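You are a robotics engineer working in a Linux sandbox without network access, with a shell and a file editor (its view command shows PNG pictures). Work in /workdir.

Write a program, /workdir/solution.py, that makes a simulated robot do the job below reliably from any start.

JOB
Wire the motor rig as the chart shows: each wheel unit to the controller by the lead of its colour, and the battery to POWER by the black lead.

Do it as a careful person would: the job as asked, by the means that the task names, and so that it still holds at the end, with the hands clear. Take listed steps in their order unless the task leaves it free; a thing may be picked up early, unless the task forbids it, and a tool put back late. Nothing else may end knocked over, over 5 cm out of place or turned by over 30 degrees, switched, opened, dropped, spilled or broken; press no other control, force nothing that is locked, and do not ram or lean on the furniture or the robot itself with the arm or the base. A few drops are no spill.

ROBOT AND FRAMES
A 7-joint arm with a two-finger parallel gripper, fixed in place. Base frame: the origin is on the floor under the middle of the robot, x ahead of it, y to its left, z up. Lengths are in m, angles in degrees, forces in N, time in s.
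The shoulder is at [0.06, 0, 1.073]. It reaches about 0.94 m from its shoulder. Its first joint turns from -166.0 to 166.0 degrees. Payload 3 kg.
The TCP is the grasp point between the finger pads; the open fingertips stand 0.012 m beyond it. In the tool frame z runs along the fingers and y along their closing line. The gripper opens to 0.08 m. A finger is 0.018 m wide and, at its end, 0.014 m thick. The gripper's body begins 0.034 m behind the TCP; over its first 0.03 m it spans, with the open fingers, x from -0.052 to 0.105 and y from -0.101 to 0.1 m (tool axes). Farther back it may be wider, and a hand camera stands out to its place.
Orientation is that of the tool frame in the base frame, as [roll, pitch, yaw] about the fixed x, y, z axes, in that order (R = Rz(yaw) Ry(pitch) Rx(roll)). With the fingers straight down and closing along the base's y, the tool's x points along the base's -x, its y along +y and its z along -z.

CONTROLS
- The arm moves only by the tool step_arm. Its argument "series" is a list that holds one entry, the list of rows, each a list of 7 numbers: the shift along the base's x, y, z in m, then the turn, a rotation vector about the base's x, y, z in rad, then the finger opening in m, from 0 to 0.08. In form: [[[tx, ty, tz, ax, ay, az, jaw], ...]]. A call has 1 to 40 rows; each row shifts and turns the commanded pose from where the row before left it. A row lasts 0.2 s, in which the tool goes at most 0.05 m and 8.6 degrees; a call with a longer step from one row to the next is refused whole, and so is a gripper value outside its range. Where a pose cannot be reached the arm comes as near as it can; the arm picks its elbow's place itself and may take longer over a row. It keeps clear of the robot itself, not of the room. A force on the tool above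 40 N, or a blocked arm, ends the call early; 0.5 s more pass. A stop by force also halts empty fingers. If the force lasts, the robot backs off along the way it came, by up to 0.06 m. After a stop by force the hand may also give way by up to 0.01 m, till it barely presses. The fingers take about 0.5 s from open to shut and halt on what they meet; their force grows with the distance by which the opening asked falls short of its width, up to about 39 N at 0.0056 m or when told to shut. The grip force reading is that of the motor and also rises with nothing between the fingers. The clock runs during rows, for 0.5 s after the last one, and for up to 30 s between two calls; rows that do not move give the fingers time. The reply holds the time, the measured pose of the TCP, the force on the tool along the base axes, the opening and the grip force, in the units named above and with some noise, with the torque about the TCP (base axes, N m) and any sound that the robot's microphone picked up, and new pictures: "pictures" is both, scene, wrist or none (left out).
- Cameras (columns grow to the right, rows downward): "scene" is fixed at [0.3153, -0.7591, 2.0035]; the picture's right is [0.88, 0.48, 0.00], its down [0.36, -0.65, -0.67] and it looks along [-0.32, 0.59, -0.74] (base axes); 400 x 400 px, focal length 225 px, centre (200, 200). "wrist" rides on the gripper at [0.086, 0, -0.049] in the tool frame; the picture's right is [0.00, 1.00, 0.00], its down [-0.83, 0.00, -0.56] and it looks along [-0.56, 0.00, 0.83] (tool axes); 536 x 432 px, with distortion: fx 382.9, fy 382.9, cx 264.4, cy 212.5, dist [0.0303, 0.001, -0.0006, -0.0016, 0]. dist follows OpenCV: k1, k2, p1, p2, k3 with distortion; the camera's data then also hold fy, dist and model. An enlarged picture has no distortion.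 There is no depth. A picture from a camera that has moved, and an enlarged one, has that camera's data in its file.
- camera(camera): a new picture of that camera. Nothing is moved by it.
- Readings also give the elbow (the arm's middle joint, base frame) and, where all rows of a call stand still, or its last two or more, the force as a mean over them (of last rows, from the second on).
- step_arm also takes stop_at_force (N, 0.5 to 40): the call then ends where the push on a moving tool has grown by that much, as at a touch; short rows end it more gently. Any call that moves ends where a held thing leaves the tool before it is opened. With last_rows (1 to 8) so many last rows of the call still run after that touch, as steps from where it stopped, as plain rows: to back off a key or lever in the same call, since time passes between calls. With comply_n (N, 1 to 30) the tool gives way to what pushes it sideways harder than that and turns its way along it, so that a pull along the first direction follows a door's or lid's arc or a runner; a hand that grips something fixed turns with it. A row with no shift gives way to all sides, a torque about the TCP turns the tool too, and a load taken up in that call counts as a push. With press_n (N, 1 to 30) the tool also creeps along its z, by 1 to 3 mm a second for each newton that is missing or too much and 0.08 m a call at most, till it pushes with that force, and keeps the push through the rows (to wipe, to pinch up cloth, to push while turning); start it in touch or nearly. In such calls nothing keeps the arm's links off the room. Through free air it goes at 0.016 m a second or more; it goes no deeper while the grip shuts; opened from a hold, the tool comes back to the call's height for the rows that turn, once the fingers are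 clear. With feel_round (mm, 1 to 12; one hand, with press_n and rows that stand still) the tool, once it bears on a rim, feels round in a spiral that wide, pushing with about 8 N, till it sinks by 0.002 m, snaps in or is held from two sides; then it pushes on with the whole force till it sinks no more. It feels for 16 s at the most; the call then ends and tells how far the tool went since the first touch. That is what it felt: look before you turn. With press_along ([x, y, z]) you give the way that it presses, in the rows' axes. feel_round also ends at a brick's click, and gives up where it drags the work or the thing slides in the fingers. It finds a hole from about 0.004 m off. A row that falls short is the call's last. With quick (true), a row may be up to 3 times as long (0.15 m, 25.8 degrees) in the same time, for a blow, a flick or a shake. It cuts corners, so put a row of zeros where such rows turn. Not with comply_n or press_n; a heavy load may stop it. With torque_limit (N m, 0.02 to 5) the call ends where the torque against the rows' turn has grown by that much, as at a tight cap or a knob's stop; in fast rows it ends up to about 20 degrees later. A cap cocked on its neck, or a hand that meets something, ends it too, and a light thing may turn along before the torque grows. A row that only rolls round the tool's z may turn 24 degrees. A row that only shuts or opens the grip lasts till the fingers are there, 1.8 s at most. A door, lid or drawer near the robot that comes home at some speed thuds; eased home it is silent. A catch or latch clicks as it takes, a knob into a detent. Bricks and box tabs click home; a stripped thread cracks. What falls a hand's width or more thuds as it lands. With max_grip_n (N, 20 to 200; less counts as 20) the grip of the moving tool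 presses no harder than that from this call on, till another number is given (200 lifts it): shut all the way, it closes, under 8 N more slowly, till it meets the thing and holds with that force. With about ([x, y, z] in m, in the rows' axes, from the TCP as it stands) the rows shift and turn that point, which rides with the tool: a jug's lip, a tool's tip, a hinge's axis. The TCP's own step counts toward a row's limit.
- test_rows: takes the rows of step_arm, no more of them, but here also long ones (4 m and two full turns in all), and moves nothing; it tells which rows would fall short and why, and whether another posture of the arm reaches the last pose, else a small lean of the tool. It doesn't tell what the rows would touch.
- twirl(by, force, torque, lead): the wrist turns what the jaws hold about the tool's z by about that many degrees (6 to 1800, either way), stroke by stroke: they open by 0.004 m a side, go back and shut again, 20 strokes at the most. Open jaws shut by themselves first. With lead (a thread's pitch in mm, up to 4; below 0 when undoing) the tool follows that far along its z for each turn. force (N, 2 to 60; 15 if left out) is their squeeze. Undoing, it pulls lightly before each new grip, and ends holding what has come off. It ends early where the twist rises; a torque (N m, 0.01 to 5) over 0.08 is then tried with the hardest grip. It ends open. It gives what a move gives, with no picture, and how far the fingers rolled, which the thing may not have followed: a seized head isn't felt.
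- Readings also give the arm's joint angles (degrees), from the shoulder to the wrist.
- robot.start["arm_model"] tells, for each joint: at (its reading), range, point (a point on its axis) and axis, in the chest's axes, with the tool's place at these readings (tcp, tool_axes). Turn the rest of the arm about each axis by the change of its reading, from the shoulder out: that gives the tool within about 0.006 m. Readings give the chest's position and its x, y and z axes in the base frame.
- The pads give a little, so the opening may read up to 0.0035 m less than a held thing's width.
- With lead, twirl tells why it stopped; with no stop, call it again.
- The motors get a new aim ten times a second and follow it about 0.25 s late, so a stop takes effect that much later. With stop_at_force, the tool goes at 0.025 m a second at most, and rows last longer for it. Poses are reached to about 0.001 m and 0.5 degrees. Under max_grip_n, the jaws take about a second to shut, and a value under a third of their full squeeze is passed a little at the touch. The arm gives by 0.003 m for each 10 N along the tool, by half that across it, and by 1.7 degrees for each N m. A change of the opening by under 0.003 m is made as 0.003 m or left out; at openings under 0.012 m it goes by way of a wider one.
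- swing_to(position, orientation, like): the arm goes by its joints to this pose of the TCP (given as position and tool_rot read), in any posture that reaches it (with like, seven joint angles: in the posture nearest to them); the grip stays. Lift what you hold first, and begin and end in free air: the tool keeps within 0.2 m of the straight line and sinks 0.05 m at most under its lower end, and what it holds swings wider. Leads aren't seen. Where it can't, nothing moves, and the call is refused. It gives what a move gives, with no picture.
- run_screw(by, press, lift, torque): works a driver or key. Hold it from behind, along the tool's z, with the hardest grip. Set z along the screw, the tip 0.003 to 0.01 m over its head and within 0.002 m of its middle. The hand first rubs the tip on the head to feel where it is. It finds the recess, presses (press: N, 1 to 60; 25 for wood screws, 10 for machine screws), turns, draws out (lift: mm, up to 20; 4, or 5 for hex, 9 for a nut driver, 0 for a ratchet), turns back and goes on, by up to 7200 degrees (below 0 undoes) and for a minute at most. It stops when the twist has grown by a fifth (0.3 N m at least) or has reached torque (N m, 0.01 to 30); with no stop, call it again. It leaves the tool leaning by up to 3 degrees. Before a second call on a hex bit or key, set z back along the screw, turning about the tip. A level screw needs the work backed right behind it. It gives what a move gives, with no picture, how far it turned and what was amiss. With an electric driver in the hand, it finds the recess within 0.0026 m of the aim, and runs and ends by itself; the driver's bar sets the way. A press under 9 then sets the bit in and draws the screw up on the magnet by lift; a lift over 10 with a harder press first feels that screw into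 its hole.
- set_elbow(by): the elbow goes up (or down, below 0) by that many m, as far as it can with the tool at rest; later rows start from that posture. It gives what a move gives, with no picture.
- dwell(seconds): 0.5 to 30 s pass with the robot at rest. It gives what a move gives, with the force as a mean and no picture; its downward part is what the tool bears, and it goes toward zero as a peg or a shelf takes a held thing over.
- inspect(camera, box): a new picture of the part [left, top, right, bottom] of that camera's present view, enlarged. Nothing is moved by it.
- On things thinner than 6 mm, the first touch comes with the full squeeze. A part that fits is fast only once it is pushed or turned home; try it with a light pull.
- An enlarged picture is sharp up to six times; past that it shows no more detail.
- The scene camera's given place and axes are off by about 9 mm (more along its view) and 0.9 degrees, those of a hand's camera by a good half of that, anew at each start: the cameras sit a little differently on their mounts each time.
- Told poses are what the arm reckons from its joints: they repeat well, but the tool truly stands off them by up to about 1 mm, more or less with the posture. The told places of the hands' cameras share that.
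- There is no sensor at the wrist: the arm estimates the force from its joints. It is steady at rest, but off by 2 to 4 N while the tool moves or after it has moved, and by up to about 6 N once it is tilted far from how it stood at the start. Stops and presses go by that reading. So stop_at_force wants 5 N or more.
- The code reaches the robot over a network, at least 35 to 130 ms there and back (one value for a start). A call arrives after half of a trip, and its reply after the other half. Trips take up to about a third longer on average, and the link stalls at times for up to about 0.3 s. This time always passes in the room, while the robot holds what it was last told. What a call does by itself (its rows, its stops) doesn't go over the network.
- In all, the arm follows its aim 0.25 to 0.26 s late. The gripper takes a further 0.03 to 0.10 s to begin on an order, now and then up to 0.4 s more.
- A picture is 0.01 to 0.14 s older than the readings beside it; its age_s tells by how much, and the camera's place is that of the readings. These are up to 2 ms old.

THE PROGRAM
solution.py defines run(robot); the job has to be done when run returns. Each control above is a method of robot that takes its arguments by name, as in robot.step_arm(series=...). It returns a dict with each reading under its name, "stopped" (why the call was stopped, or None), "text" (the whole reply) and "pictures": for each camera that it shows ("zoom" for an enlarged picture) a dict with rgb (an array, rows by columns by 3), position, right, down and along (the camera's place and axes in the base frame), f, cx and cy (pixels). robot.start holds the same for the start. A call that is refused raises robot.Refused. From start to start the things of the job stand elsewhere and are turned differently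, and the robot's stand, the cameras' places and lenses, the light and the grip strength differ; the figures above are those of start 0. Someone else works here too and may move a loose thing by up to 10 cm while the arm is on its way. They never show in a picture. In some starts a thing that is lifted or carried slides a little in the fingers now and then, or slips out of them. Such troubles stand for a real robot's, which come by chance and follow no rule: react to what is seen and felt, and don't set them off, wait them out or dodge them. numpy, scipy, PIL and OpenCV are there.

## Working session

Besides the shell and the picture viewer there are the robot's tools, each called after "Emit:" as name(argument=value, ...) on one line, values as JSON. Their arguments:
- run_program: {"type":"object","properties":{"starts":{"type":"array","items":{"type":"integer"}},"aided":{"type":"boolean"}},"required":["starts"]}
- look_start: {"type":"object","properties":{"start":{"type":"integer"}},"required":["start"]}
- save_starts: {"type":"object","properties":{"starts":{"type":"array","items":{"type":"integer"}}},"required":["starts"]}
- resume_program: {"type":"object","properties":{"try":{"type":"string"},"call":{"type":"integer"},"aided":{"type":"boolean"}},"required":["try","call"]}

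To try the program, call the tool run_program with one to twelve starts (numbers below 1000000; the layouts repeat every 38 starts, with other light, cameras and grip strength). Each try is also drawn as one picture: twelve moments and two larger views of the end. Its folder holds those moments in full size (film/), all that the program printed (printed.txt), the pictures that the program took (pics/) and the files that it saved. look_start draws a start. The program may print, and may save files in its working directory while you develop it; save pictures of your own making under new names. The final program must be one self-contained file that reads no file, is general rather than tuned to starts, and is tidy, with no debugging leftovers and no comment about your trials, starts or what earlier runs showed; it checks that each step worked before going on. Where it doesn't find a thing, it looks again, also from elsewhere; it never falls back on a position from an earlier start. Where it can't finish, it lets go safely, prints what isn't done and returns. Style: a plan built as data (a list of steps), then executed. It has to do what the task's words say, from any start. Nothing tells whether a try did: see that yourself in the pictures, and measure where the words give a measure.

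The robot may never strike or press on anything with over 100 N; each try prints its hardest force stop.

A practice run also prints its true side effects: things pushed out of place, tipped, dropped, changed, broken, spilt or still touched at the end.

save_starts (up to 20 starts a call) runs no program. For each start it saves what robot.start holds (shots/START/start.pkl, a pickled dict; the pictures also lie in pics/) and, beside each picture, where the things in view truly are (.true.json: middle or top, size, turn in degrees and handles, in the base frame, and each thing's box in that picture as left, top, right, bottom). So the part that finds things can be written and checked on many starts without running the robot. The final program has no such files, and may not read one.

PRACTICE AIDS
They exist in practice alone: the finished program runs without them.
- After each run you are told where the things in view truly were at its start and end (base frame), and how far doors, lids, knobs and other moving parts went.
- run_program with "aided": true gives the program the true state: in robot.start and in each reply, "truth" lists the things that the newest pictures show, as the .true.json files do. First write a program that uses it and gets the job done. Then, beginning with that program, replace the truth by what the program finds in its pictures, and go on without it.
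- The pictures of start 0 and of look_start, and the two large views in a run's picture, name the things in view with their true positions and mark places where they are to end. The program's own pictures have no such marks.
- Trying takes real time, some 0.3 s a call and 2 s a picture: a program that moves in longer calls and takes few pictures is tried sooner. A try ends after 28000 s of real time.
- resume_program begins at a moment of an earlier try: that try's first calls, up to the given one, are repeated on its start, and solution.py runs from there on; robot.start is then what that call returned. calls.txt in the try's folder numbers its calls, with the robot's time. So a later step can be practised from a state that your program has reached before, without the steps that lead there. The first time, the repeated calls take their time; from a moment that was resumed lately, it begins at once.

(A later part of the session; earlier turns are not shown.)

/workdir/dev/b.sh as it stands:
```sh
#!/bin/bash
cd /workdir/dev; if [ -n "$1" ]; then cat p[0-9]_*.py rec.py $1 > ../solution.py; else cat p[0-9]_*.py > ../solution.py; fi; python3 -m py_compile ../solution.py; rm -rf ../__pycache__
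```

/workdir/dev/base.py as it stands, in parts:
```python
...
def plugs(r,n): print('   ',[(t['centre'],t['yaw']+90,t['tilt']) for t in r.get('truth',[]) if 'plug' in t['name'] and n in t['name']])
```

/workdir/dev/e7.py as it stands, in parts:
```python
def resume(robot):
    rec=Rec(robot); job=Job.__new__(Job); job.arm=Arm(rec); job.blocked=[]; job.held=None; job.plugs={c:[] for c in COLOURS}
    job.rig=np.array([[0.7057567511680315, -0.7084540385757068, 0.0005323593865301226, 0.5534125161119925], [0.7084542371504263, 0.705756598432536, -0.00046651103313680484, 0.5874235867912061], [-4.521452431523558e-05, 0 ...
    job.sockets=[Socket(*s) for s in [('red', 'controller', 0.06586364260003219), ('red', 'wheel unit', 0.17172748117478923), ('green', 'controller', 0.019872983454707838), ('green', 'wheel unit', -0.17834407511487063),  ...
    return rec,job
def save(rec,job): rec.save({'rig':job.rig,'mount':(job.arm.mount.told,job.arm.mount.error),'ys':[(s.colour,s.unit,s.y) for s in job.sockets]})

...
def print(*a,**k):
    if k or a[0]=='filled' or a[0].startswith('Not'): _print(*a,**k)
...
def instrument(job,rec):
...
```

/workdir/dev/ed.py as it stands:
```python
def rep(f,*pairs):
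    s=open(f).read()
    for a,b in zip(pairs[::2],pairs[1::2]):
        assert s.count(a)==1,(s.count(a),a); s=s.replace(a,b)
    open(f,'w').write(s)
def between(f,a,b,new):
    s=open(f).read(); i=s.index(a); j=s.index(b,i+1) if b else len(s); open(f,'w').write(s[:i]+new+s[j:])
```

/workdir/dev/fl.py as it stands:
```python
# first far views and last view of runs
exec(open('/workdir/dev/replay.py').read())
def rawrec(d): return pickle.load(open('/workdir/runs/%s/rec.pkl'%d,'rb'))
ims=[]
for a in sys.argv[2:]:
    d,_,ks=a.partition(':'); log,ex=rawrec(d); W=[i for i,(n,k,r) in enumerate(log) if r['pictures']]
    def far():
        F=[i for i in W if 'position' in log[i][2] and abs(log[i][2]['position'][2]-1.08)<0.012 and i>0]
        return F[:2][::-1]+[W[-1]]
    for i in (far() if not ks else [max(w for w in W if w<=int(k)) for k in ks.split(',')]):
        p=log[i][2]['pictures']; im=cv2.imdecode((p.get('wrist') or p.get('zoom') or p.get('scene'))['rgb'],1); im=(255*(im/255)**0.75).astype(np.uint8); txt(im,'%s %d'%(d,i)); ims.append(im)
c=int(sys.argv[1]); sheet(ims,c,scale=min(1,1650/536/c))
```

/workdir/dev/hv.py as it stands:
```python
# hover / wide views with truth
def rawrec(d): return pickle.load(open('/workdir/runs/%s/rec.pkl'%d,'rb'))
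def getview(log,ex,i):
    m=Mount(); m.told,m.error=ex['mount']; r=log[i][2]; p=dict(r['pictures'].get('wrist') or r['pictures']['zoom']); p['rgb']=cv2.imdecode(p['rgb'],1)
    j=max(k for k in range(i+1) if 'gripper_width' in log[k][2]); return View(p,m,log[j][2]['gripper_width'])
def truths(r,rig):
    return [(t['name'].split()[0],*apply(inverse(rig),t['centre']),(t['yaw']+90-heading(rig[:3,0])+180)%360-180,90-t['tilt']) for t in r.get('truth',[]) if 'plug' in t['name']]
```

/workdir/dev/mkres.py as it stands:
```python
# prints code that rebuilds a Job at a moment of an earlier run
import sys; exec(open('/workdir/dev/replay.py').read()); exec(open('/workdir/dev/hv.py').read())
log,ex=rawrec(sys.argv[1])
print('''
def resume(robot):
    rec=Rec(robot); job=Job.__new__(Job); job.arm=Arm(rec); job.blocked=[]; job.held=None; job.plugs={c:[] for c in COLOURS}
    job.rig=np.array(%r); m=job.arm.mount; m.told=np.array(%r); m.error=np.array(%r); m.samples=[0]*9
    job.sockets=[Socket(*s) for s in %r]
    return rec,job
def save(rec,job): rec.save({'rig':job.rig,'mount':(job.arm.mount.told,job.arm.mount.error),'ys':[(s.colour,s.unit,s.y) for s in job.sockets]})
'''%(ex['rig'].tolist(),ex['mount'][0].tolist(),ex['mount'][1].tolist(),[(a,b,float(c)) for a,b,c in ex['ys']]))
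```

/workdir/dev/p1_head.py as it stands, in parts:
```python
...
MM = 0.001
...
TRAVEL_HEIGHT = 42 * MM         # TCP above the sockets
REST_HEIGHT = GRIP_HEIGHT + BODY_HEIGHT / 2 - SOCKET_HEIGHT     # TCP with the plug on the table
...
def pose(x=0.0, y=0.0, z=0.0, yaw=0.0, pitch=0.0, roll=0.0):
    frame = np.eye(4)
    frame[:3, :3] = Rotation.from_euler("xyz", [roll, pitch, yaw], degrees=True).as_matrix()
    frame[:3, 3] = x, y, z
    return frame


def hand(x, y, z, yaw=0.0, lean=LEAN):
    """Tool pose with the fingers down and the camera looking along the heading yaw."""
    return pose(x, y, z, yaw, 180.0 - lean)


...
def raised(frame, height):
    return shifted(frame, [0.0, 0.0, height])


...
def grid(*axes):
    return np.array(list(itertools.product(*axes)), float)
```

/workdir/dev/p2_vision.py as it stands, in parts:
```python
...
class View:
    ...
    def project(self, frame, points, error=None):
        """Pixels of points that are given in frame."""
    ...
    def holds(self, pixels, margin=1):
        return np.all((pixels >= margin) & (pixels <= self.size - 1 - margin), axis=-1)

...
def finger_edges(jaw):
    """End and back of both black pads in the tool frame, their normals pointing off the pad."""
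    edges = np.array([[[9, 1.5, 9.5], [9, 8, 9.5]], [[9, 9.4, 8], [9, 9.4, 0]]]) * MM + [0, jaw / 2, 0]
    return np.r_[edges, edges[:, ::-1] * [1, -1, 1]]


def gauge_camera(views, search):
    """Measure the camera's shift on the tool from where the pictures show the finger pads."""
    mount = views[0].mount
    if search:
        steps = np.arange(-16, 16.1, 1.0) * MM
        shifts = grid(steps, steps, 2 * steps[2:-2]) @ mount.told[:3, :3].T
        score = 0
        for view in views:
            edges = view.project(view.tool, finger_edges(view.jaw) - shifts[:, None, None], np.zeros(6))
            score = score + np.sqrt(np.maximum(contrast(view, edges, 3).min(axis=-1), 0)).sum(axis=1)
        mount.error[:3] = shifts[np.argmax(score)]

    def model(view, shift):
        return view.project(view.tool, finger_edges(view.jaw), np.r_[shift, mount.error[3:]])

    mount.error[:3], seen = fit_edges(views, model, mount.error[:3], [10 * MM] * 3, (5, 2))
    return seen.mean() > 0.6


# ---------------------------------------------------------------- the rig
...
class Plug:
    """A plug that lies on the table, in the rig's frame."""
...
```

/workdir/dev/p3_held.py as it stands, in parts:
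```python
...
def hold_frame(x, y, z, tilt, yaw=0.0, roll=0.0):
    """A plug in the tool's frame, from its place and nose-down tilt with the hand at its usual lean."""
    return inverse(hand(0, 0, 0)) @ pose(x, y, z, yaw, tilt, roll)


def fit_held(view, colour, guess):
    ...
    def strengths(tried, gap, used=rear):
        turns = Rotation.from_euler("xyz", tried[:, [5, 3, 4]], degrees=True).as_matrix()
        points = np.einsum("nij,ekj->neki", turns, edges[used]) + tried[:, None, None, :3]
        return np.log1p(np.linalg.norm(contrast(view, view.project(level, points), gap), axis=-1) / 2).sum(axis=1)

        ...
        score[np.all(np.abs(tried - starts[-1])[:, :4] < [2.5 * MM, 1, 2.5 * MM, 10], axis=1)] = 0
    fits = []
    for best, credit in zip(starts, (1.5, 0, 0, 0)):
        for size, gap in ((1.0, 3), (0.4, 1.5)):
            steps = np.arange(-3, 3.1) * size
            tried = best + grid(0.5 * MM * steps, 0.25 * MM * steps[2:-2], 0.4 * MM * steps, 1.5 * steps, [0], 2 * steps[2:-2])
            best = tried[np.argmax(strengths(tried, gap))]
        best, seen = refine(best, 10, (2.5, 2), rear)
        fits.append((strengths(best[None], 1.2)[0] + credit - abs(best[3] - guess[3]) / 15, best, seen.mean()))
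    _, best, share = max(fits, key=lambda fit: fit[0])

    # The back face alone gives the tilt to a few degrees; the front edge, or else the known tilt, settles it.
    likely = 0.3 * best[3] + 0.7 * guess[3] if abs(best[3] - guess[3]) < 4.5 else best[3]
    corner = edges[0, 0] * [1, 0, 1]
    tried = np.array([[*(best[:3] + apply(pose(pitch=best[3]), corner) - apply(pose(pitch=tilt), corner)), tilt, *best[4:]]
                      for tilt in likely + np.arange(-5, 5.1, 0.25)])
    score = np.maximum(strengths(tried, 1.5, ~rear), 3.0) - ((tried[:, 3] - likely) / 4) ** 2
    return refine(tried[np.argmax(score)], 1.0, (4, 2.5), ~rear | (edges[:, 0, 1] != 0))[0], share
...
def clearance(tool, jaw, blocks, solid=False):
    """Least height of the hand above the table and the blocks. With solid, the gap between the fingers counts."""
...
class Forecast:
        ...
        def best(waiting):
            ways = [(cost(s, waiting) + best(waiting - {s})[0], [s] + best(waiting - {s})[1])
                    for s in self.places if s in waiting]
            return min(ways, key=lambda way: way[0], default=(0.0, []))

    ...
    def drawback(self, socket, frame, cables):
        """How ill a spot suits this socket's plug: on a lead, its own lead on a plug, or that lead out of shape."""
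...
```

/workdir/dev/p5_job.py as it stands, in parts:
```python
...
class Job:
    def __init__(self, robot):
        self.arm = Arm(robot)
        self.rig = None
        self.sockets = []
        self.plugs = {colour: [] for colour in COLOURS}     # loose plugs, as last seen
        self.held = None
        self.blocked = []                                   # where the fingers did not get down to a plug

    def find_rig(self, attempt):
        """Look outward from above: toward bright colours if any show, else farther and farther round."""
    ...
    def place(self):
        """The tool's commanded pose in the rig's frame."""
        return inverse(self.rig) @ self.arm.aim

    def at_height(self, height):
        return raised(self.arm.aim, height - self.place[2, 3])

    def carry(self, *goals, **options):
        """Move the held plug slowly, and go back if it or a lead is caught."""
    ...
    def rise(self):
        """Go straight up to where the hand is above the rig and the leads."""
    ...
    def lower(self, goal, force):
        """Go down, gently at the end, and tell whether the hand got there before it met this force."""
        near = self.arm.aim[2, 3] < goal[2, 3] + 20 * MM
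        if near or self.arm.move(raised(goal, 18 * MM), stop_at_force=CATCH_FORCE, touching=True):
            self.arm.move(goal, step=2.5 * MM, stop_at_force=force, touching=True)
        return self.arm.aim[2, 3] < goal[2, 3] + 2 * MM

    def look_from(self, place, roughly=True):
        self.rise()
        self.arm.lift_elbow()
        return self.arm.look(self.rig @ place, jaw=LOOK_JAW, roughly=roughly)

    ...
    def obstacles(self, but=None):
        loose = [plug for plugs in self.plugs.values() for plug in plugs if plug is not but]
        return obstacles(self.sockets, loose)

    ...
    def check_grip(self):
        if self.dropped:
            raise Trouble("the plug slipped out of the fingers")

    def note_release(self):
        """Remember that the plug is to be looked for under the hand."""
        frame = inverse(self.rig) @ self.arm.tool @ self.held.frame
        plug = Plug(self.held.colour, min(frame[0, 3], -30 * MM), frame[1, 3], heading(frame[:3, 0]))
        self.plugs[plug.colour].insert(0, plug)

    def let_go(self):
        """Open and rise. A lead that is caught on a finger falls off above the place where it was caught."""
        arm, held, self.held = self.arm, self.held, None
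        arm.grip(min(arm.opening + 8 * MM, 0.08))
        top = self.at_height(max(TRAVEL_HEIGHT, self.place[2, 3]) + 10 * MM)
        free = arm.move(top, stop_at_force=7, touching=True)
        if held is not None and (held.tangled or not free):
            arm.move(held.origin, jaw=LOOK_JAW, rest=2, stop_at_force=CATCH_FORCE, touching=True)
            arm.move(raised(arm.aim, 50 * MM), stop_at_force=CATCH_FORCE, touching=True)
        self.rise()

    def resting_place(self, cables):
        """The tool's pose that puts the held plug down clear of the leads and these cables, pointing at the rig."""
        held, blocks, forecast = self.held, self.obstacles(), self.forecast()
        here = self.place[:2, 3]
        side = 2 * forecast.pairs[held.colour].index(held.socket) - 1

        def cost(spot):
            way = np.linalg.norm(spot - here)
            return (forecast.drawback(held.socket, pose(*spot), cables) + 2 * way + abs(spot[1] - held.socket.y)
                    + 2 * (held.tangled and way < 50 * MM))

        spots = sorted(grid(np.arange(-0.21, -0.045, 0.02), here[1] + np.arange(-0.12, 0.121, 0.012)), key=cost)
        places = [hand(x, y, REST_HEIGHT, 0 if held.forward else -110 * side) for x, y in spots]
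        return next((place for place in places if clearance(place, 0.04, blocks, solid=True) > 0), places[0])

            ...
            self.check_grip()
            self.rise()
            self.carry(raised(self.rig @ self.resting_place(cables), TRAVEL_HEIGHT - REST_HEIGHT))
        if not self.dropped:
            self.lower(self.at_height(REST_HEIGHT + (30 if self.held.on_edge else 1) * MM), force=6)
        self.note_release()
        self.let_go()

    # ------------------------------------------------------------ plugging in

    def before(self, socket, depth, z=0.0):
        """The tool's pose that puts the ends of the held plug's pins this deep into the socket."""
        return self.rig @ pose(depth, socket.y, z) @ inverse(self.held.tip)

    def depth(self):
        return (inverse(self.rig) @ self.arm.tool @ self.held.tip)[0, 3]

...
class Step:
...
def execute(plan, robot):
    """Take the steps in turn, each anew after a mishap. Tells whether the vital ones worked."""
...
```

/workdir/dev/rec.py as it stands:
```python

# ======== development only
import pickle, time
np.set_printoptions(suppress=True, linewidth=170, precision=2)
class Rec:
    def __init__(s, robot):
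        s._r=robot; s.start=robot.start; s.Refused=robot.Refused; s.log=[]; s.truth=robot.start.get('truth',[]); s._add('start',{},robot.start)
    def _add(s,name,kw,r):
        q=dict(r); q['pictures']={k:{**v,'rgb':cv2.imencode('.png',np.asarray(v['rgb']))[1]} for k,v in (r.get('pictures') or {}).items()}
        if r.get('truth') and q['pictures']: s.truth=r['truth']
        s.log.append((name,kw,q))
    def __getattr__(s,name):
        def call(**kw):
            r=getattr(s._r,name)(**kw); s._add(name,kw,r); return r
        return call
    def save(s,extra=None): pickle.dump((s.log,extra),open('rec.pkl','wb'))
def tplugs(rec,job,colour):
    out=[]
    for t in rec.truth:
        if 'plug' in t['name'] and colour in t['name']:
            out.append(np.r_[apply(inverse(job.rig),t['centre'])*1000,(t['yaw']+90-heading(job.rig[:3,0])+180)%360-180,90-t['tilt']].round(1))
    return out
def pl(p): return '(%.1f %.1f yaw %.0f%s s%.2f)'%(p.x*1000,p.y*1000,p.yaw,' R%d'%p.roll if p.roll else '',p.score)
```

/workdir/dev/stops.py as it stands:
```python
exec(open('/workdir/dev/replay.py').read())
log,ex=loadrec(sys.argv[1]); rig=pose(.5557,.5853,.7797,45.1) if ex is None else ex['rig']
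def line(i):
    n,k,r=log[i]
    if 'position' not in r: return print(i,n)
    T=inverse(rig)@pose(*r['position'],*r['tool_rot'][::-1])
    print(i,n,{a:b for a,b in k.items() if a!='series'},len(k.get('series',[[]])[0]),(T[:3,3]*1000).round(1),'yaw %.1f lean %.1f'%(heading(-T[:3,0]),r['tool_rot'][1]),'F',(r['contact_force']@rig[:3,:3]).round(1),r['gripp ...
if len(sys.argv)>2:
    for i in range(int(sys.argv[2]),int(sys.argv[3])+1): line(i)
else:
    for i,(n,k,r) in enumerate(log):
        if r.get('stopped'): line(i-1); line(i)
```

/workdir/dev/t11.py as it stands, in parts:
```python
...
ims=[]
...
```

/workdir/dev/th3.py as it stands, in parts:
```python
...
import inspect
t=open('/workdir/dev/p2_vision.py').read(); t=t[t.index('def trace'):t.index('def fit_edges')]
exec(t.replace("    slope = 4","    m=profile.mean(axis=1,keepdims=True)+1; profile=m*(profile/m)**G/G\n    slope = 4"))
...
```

```bash
cd /workdir/dev; python3 - <<'E'
from ed import *
rep('p2_vision.py','''    edges = np.array([[[9, 1.5, 9.5], [9, 8, 9.5]], [[9, 9.4, 8], [9, 9.4, 0]]]) * MM + [0, jaw / 2, 0]
    return np.r_[edges, edges[:, ::-1] * [1, -1, 1]]
''','''    edges = MM * np.array([[[9, 1.5, 9.5], [9, 8, 9.5]], [[9, 9.4, 8], [9, 9.4, 5.5]], [[9, 9.4, 5], [9, 9.4, 0]]])
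    edges += [0, jaw / 2, 0]
    return np.r_[edges, edges[:, ::-1] * [1, -1, 1]]
''','''    return seen.mean() > 0.6

''','''    return seen.mean() > 0.55

''')
rep('p3_held.py','''        fits.append((strengths(best[None], 1.2)[0] + credit - abs(best[3] - guess[3]) / 15, best, seen.mean()))
''','''        shown = view.holds(view.project(view.tool @ hold_frame(*best), edges[rear]), 4).all(axis=1)
        merit = strengths(best[None], 1.2)[0] + credit - abs(best[3] - guess[3]) / 15
        fits.append((merit, best, seen.sum() / max(shown.sum(), 5)))
''')
E
python3 t11.py 021_start90 021_start76 017_start41 017_start47 014_start13 | cut -c1-130;  grep -v '^\[[0-9]*\]        ' ../runs/021_start83/log.txt | cut -c1-150 | awk -F'[][]' '$2>=166 && $2<=232' | grep -v 'STOP\|CONN'; python3 fl.py 4 021_start83:172,178,186,192,200,206,212,218
```

```text
021_start90 True [-8.63  1.8  18.92] [[1, 1, 0, 1, 1, 0], [1, 1, 0, 1, 1, 0]] [382.9 382.9] [264.4 212.5] [ 85.96  -0.32 -49.39]
021_start76 True [ 1.09 -0.34  3.34] [[1, 1, 1, 0, 1, 1], [1, 1, 1, 0, 1, 1]] [382.9 382.9] [264.4 212.5] [ 85.7    0.21 -49.15]
017_start41 True [ 10.44  -0.24 -12.83] [[1, 1, 1, 1, 1, 1], [1, 1, 1, 1, 1, 1]] [382.9 382.9] [264.4 212.5] [ 83.71   0.09 -45.71
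017_start47 True [-12.84   1.2    7.43] [[1, 1, 1, 1, 1, 1], [1, 1, 1, 1, 1, 1]] [382.9 382.9] [264.4 212.5] [ 87.43  -0.18 -48.33
014_start13 True [-2.18 -1.09  8.92] [[1, 1, 1, 1, 1, 1], [1, 1, 1, 1, 1, 1]] [382.9 382.9] [264.4 212.5] [ 85.54   0.12 -49.65]
[168]   saw red [-14.2 175.7  -0.3   1.    0. ]
[169]   saw red [-14.2 175.7  -0.3   1.    0. ] [-241.9  -63.3  -30.2  -20.     0. ]
[170]   saw red [-14.2 175.7  -0.3   1.    0. ]
[171]   saw red (-242.1 -64.0 yaw -146 R90 s0.87) [-241.9  -63.3  -30.2  -20.     0. ]
[172]   saw red (-242.1 -63.5 yaw -147 R90 s0.87) [-241.9  -63.3  -30.2  -20.     0. ]
[178]   picked 0.0132 37.2 [ -3.29   0.   -10.64   0.11 180.     0.  ] cover False True
[178]   TROUBLE in connect the plug has to be freed from another lead first
[178]   LAY DOWN
[186]   saw red (-131.1 44.1 yaw -96 R90 s0.87) [-131.6   45.5  -29.2   -8.    -3. ]
[192]   picked 0.0133 36.9 [  1.87   0.   -10.39  -0.07   0.     0.  ] cover False True
[192]   TROUBLE in connect the plug has to be freed from another lead first
[192]   LAY DOWN
[200]   saw red (-73.8 80.2 yaw -28 R90 s0.90) [-14.2 175.7  -0.3   1.   -1. ] [-74.3  80.2 -30.2  66.    0. ]
[206]   picked 0.0132 36.9 [  1.98   0.   -10.28   0.11   0.     0.  ] cover False False
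[206]   TROUBLE in connect the plug has to be turned first
[206]   LAY DOWN
[212]   saw red (-52.9 77.7 yaw -27 R90 s0.91) [-14.2 175.7  -0.3   1.   -1. ] [-53.8  78.1 -30.2  37.    0. ]
[218]   picked 0.0133 37.3 [  2.2    0.   -10.17  -0.09   0.     0.  ] cover False False
[218]   TROUBLE in connect the plug has to be turned first
[218]   LAY DOWN
[224]   saw red (-38.1 69.1 yaw -35 R90 s0.92) [-14.2 175.7  -0.3   1.   -1. ] [-38.2  69.6 -30.2  32.    0. ]
[230]   picked 0.0133 37.3 [ 2.1   0.   -9.95 -0.18  0.    0.  ] cover False False
[230]   TROUBLE in connect the plug has to be turned first
[230]   LAY DOWN
```

View /workdir/pics/m.png

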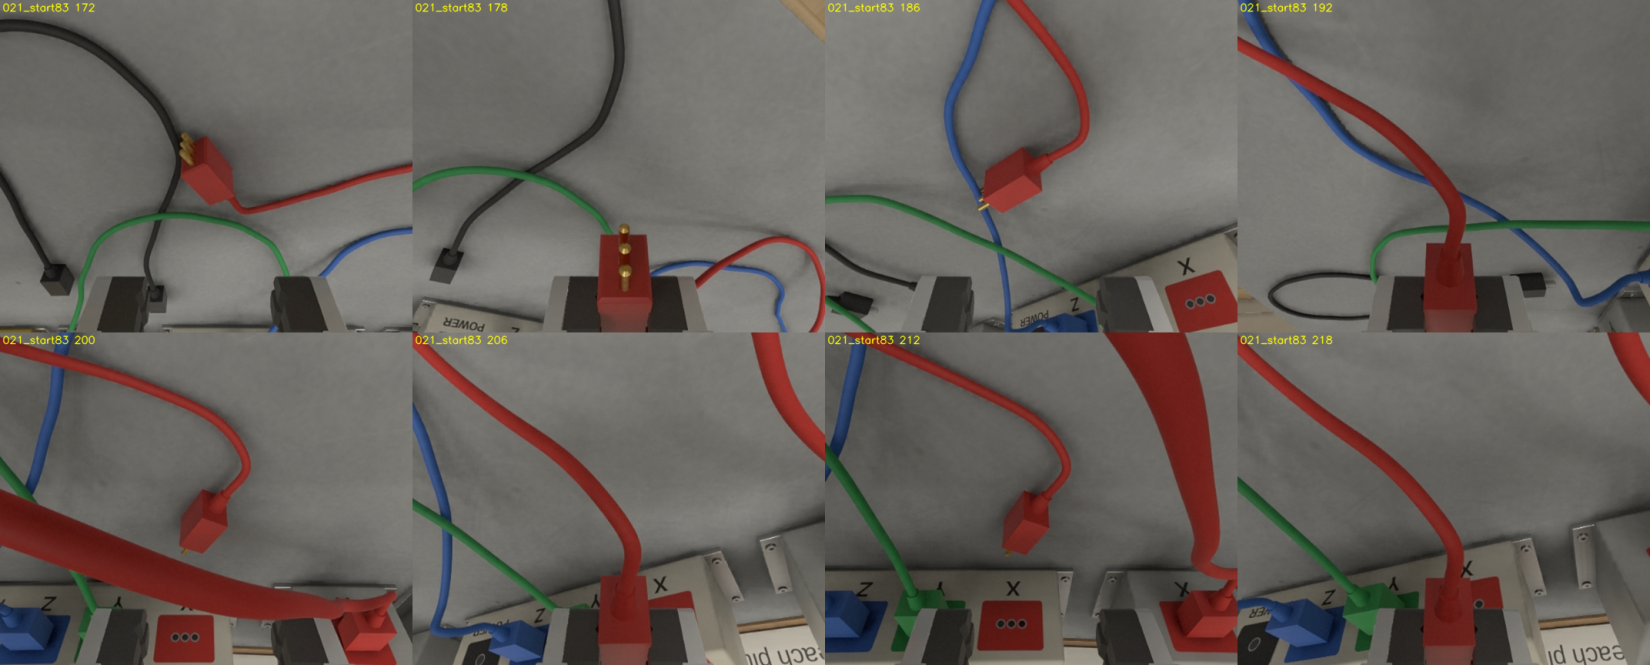

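```bash
cd /workdir/dev; python3 - <<'E'
from ed import *
between('p5_job.py','    def resting_place','    # ------------------------------------------------------------ plugging in','''    def resting_place(self, cables, height):
        """The tool's pose that puts the held plug down clear of the leads and these cables, pointing at the rig."""
        held, blocks, forecast = self.held, self.obstacles(), self.forecast()
        here = self.place[:2, 3]
        side = 2 * forecast.pairs[held.colour].index(held.socket) - 1
        yaw = 0 if held.forward else -110 * side
        tip = next(self.tips) if held.on_edge else 0

        def cost(spot):
            way = np.linalg.norm(spot - here)
            return (forecast.drawback(held.socket, pose(*spot), cables) + 2 * way + abs(spot[1] - held.socket.y)
                    + 2 * (held.tangled and way < 50 * MM))

        spots = sorted(grid(np.arange(-0.21, -0.045, 0.02), here[1] + np.arange(-0.12, 0.121, 0.012)), key=cost)
        places = [pose(x, y, height, yaw, 0, tip) @ hand(0, 0, 0) for x, y in spots]
        return next((place for place in places if clearance(place, 0.04, blocks, solid=True) > 0), places[0])

    def lay_down(self, cables=()):
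        """Put the held plug down at a good place or, if it cannot be carried there, where it is.

        A plug that is held on edge is tipped and let go a little above the table, so that it comes to lie flat.
        """
        height = REST_HEIGHT + (48 if self.held.on_edge else 1) * MM
        with suppress(Trouble):
            self.check_grip()
            self.rise()
            self.carry(raised(self.rig @ self.resting_place(cables, height), TRAVEL_HEIGHT - height))
        if not self.dropped:
            self.lower(self.at_height(height), force=6)
        self.note_release()
        self.let_go()

''')
rep('p5_job.py','(held.tangled or not free)','(held.tangled or held.on_edge or not free)','''did not get down to a plug
''','''did not get down to a plug
        self.tips = itertools.cycle((50, -50))              # degrees by which to tip a plug that stands on edge
''')
E
(python3 mkres.py 021_start83; cat e5.py; cat <<'E'
def run(robot):
    rec,job=resume(robot); instrument(job,rec); job.arm.jaw=0.04
    for s in job.sockets: s.filled=(s.colour,s.unit)!=('red','controller') and s.colour!='black'
    s=[s for s in job.sockets if (s.colour,s.unit)==('red','controller')][0]
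    job.plugs['red']=[Plug('red',-.074,.08,-28)]
    try: execute([Step('c',partial(job.connect,s),5)],rec); job.look_from(hand(-.2,.1,.25))
    finally: print('filled',sum(s.filled for s in job.sockets),*job.ev); save(rec,job)
E
) > e7.py; bash b.sh e7.py
```

```text
(no output)
```

Emit:
resume_program(try="021_start83", call=200, aided=true)

```text
start 83: the program crashed; ended at 568 s after 9 calls; force stops 0; side effects: mr red lead b is still touched; picture: runs/022_start83/film.png
truly, at the start (base frame, m): red motor lead middle [0.235, 0.396, 0.743]; red motor plug middle [0.276, 0.539, 0.747], turned -23.0 degrees; red motor plug middle [0.336, 0.454, 0.747], turned -33.0 degrees; green motor lead middle [0.375, 0.351, 0.744]; green motor plug middle [0.425, 0.473, 0.747], turned -39.0 degrees; green motor plug middle [0.497, 0.407, 0.747], turned -48.0 degrees; blue motor lead middle [0.125, 0.569, 0.743]; blue motor plug middle [0.182, 0.69, 0.747], turned -47.0 degrees; blue motor plug middle [0.25, 0.617, 0.747], turned -47.0 degrees; black power lead middle [0.367, 0.297, 0.743]; black power plug middle [0.428, 0.416, 0.747], turned -47.0 degrees; black power plug middle [0.493, 0.341, 0.747], turned -49.0 degrees
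truly, at the end (base frame, m): red motor lead middle [0.269, 0.522, 0.777]; red motor plug middle [0.342, 0.553, 0.81], turned 6.0 degrees; green motor lead middle [0.413, 0.403, 0.76]; green motor plug middle [0.425, 0.556, 0.78], turned -44.0 degrees; blue motor lead middle [0.288, 0.523, 0.752]; blue motor plug middle [0.456, 0.523, 0.78], turned -46.0 degrees; black power lead middle [0.386, 0.302, 0.743]; wiring chart middle [0.605, 0.708, 0.873], turned -50.0 degrees
filled 5 3:search3 9:plug has to be turned fi
Traceback (most recent call last):
  File "solution.py", line 1494, in run
    try: execute([Step('c',partial(job.connect,s),5)],rec); job.look_from(hand(-.2,.1,.25))
         ~~~~~~~^^^^^^^^^^^^^^^^^^^^^^^^^^^^^^^^^^^^^^^^^^
  File "solution.py", line 1374, in execute
    step.action(attempt)
    ~~~~~~~~~~~^^^^^^^^^
  File "solution.py", line 1437, in g
    try: r=f(*a,**k)
           ~^^^^^^^^
  File "solution.py", line 1306, in connect
    self.empty_hand()
    ~~~~~~~~~~~~~~~^^
  File "solution.py", line 1295, in empty_hand
    self.lay_down()
    ~~~~~~~~~~~~~^^
  File "solution.py", line 1437, in g
    try: r=f(*a,**k)
           ~^^^^^^^^
  File "solution.py", line 1219, in lay_down
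    self.carry(raised(self.rig @ self.resting_place(cables, height), TRAVEL_HEIGHT - height))
                                 ~~~~~~~~~~~~~~~~~~^^^^^^^^^^^^^^^^
  File "solution.py", line 1199, in resting_place
    tip = next(self.tips) if held.on_edge else 0
               ^^^^^^^^^
AttributeError: 'Job' object has no attribute 'tips'
```

```bash
cd /workdir/dev; sed -i 's/job=Job.__new__(Job); job.arm=Arm(rec); job.blocked=\[\]; job.held=None; job.plugs={c:\[\] for c in COLOURS}/job=Job(rec)/' mkres.py e7.py; grep -c 'job=Job(rec)' e7.py; bash b.sh e7.py
```

```text
1
```

Emit:
resume_program(try="021_start83", call=200, aided=true)

```text
start 83: the program ran to its end; ended at 741 s after 70 calls; force stops 0; side effects: none; picture: runs/023_start83/film.png
truly, at the start (base frame, m): red motor lead middle [0.235, 0.396, 0.743]; red motor plug middle [0.276, 0.539, 0.747], turned -23.0 degrees; red motor plug middle [0.336, 0.454, 0.747], turned -33.0 degrees; green motor lead middle [0.375, 0.351, 0.744]; green motor plug middle [0.425, 0.473, 0.747], turned -39.0 degrees; green motor plug middle [0.497, 0.407, 0.747], turned -48.0 degrees; blue motor lead middle [0.125, 0.569, 0.743]; blue motor plug middle [0.182, 0.69, 0.747], turned -47.0 degrees; blue motor plug middle [0.25, 0.617, 0.747], turned -47.0 degrees; black power lead middle [0.367, 0.297, 0.743]; black power plug middle [0.428, 0.416, 0.747], turned -47.0 degrees; black power plug middle [0.493, 0.341, 0.747], turned -49.0 degrees
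truly, at the end (base frame, m): red motor lead middle [0.288, 0.533, 0.767]; red motor plug middle [0.317, 0.663, 0.779], turned -45.0 degrees; red motor plug middle [0.385, 0.588, 0.751], turned -85.0 degrees; green motor lead middle [0.412, 0.405, 0.757]; green motor plug middle [0.424, 0.556, 0.779], turned -45.0 degrees; green motor plug middle [0.565, 0.416, 0.78], turned -45.0 degrees; blue motor lead middle [0.291, 0.526, 0.75]; blue motor plug middle [0.184, 0.69, 0.747], turned 17.0 degrees; blue motor plug middle [0.456, 0.523, 0.78], turned -46.0 degrees; black power lead middle [0.386, 0.302, 0.743]; black power plug middle [0.469, 0.419, 0.747], turned -43.0 degrees
filled 5 4:search4 10:plug has to be turned fi 18:search2 24:plug has to be turned fi 32:search2 39:plug has to be freed fro 47:search2 54:plug has to be turned fi 62:search2 69:plug has to be turned fi
```

```bash
cd /workdir/dev; grep 'saw\|picked' ../runs/023_start83/log.txt | cut -c1-150; python3 stops.py 023_start83 10 17 | cut -c1-150; python3 fl.py 4 023_start83:4,17,18,32,47,62,69,70
```

```text
[1]   saw red (-70.2 -2.8 yaw -117 R50 s0.65) [-74.3  80.2 -30.2  65.    0. ]
[2]   saw red [-74.3  80.2 -30.2  65.    0. ]
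[3]   saw red (-73.8 80.0 yaw -27 R90 s0.88) [-14.2 175.7  -0.3   1.   -1. ] [-74.3  80.2 -30.2  65.    0. ]
[4]   saw red (-73.8 79.8 yaw -29 R90 s0.93) [-14.2 175.7  -0.3   1.   -1. ] [-74.3  80.2 -30.2  65.    0. ]
[10]   picked 0.0133 37.3 [  1.97   0.   -10.17  -0.19   0.     0.  ] cover False False
[17]   saw red (-40.7 100.4 yaw -33 R90 s0.92) [-14.2 175.7  -0.3   1.   -1. ] [-41.1 100.7 -30.2  34.    0. ]
[18]   saw red (-41.0 100.4 yaw -33 R90 s0.93) [-14.2 175.7  -0.3   1.   -1. ] [-41.1 100.7 -30.2  34.    0. ]
[24]   picked 0.0133 37.4 [  1.79   0.   -10.91  -0.31   0.     0.  ] cover False False
[31]   saw red (-22.9 46.0 yaw -43 R90 s0.85) [-14.2 175.7  -1.3  -0.   -3. ] [-24.1  46.9 -30.2 -43.    0. ]
[32]   saw red (-23.0 46.0 yaw -44 R90 s0.83) [-24.1  46.9 -30.2 -43.    0. ]
[39]   picked 0.0133 36.7 [ 11.     0.   -11.84   0.1    0.     0.  ] cover False True
[46]   saw red (-25.2 109.6 yaw -30 R90 s0.90) [-14.2 175.7  -1.3  -0.   -2. ] [-26.2 109.9 -30.2 -30.    0. ]
[47]   saw red (-25.7 109.3 yaw -29 R90 s0.92) [-14.2 175.7  -1.3  -0.   -2. ] [-26.2 109.9 -30.2 -30.    0. ]
[54]   picked 0.0133 37.2 [  0.76   0.   -10.93   6.03   0.     0.  ] cover False False
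[61]   saw red (-21.0 85.7 yaw -19 R25 s0.73) [-14.2 175.7  -1.3  -0.   -2. ] [-24.1  86.5 -29.2 -27.    0. ]
[62]   saw red (-22.0 86.5 yaw -27 R90 s0.70) [-14.2 175.7  -1.3  -0.   -2. ] [-24.1  86.5 -29.2 -27.    0. ]
[69]   picked 0.0133 36.9 [  0.66   0.   -10.64   6.19   0.     0.  ] cover False False
10 step_arm {'pictures': 'wrist'} 2 [-75.2  80.9  41. ] yaw -28.5 lean 9.8 F [-0.4 -0.8 -0.4] 0.0133 560.9  
11 step_arm {'stop_at_force': 12.0} 8 [-70.1  81.3  41.5] yaw -8.4 lean 6.0 F [-5.  -2.5 -0.6] 0.0133 563.4  
12 step_arm {'stop_at_force': 6} 7 [-69.8  80.8  25.3] yaw -7.9 lean 6.2 F [-2.5 -3.3 -0.7] 0.0132 565.5  
13 step_arm {} 2 [-70.   80.8  25.5] yaw -7.6 lean 6.2 F [-3.2 -2.6 -0.4] 0.0211 566.6  
14 step_arm {'stop_at_force': 7} 1 [-70.5  80.8  50.8] yaw -7.7 lean 6.1 F [-3.3 -2.2 -1.9] 0.0211 568.2  
15 step_arm {'stop_at_force': 12.0} 10 [-75.6  81.4  40.9] yaw -28.4 lean 9.8 F [-0.8 -1.1  0.9] 0.0402 570.8  
16 step_arm {'stop_at_force': 12.0} 2 [-75.5  81.2  91.1] yaw -28.4 lean 9.8 F [-1.  -1.6 -0.8] 0.0402 573.4  
17 step_arm {'pictures': 'wrist'} 6 [-77.1  89.3  40.9] yaw -0.0 lean 9.7 F [-0.3  0.   0.7] 0.0402 575.1  
```

View /workdir/pics/m.png

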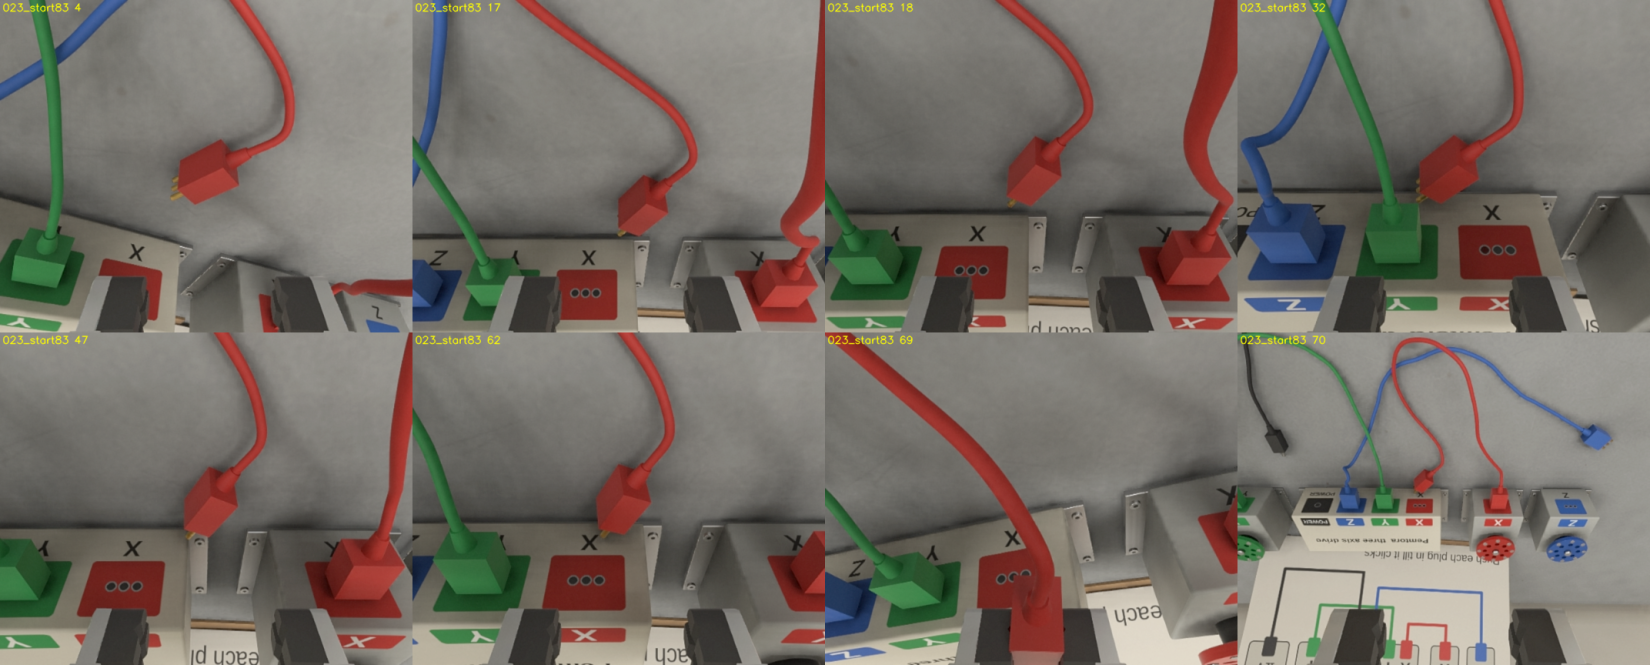

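```bash
cd /workdir/dev; python3 - <<'E'
from ed import *
rep('p5_job.py','itertools.cycle((50, -50))   ','itertools.cycle((0, 50, -50))')
E
bash b.sh e5.py
```

```text
(no output)
```

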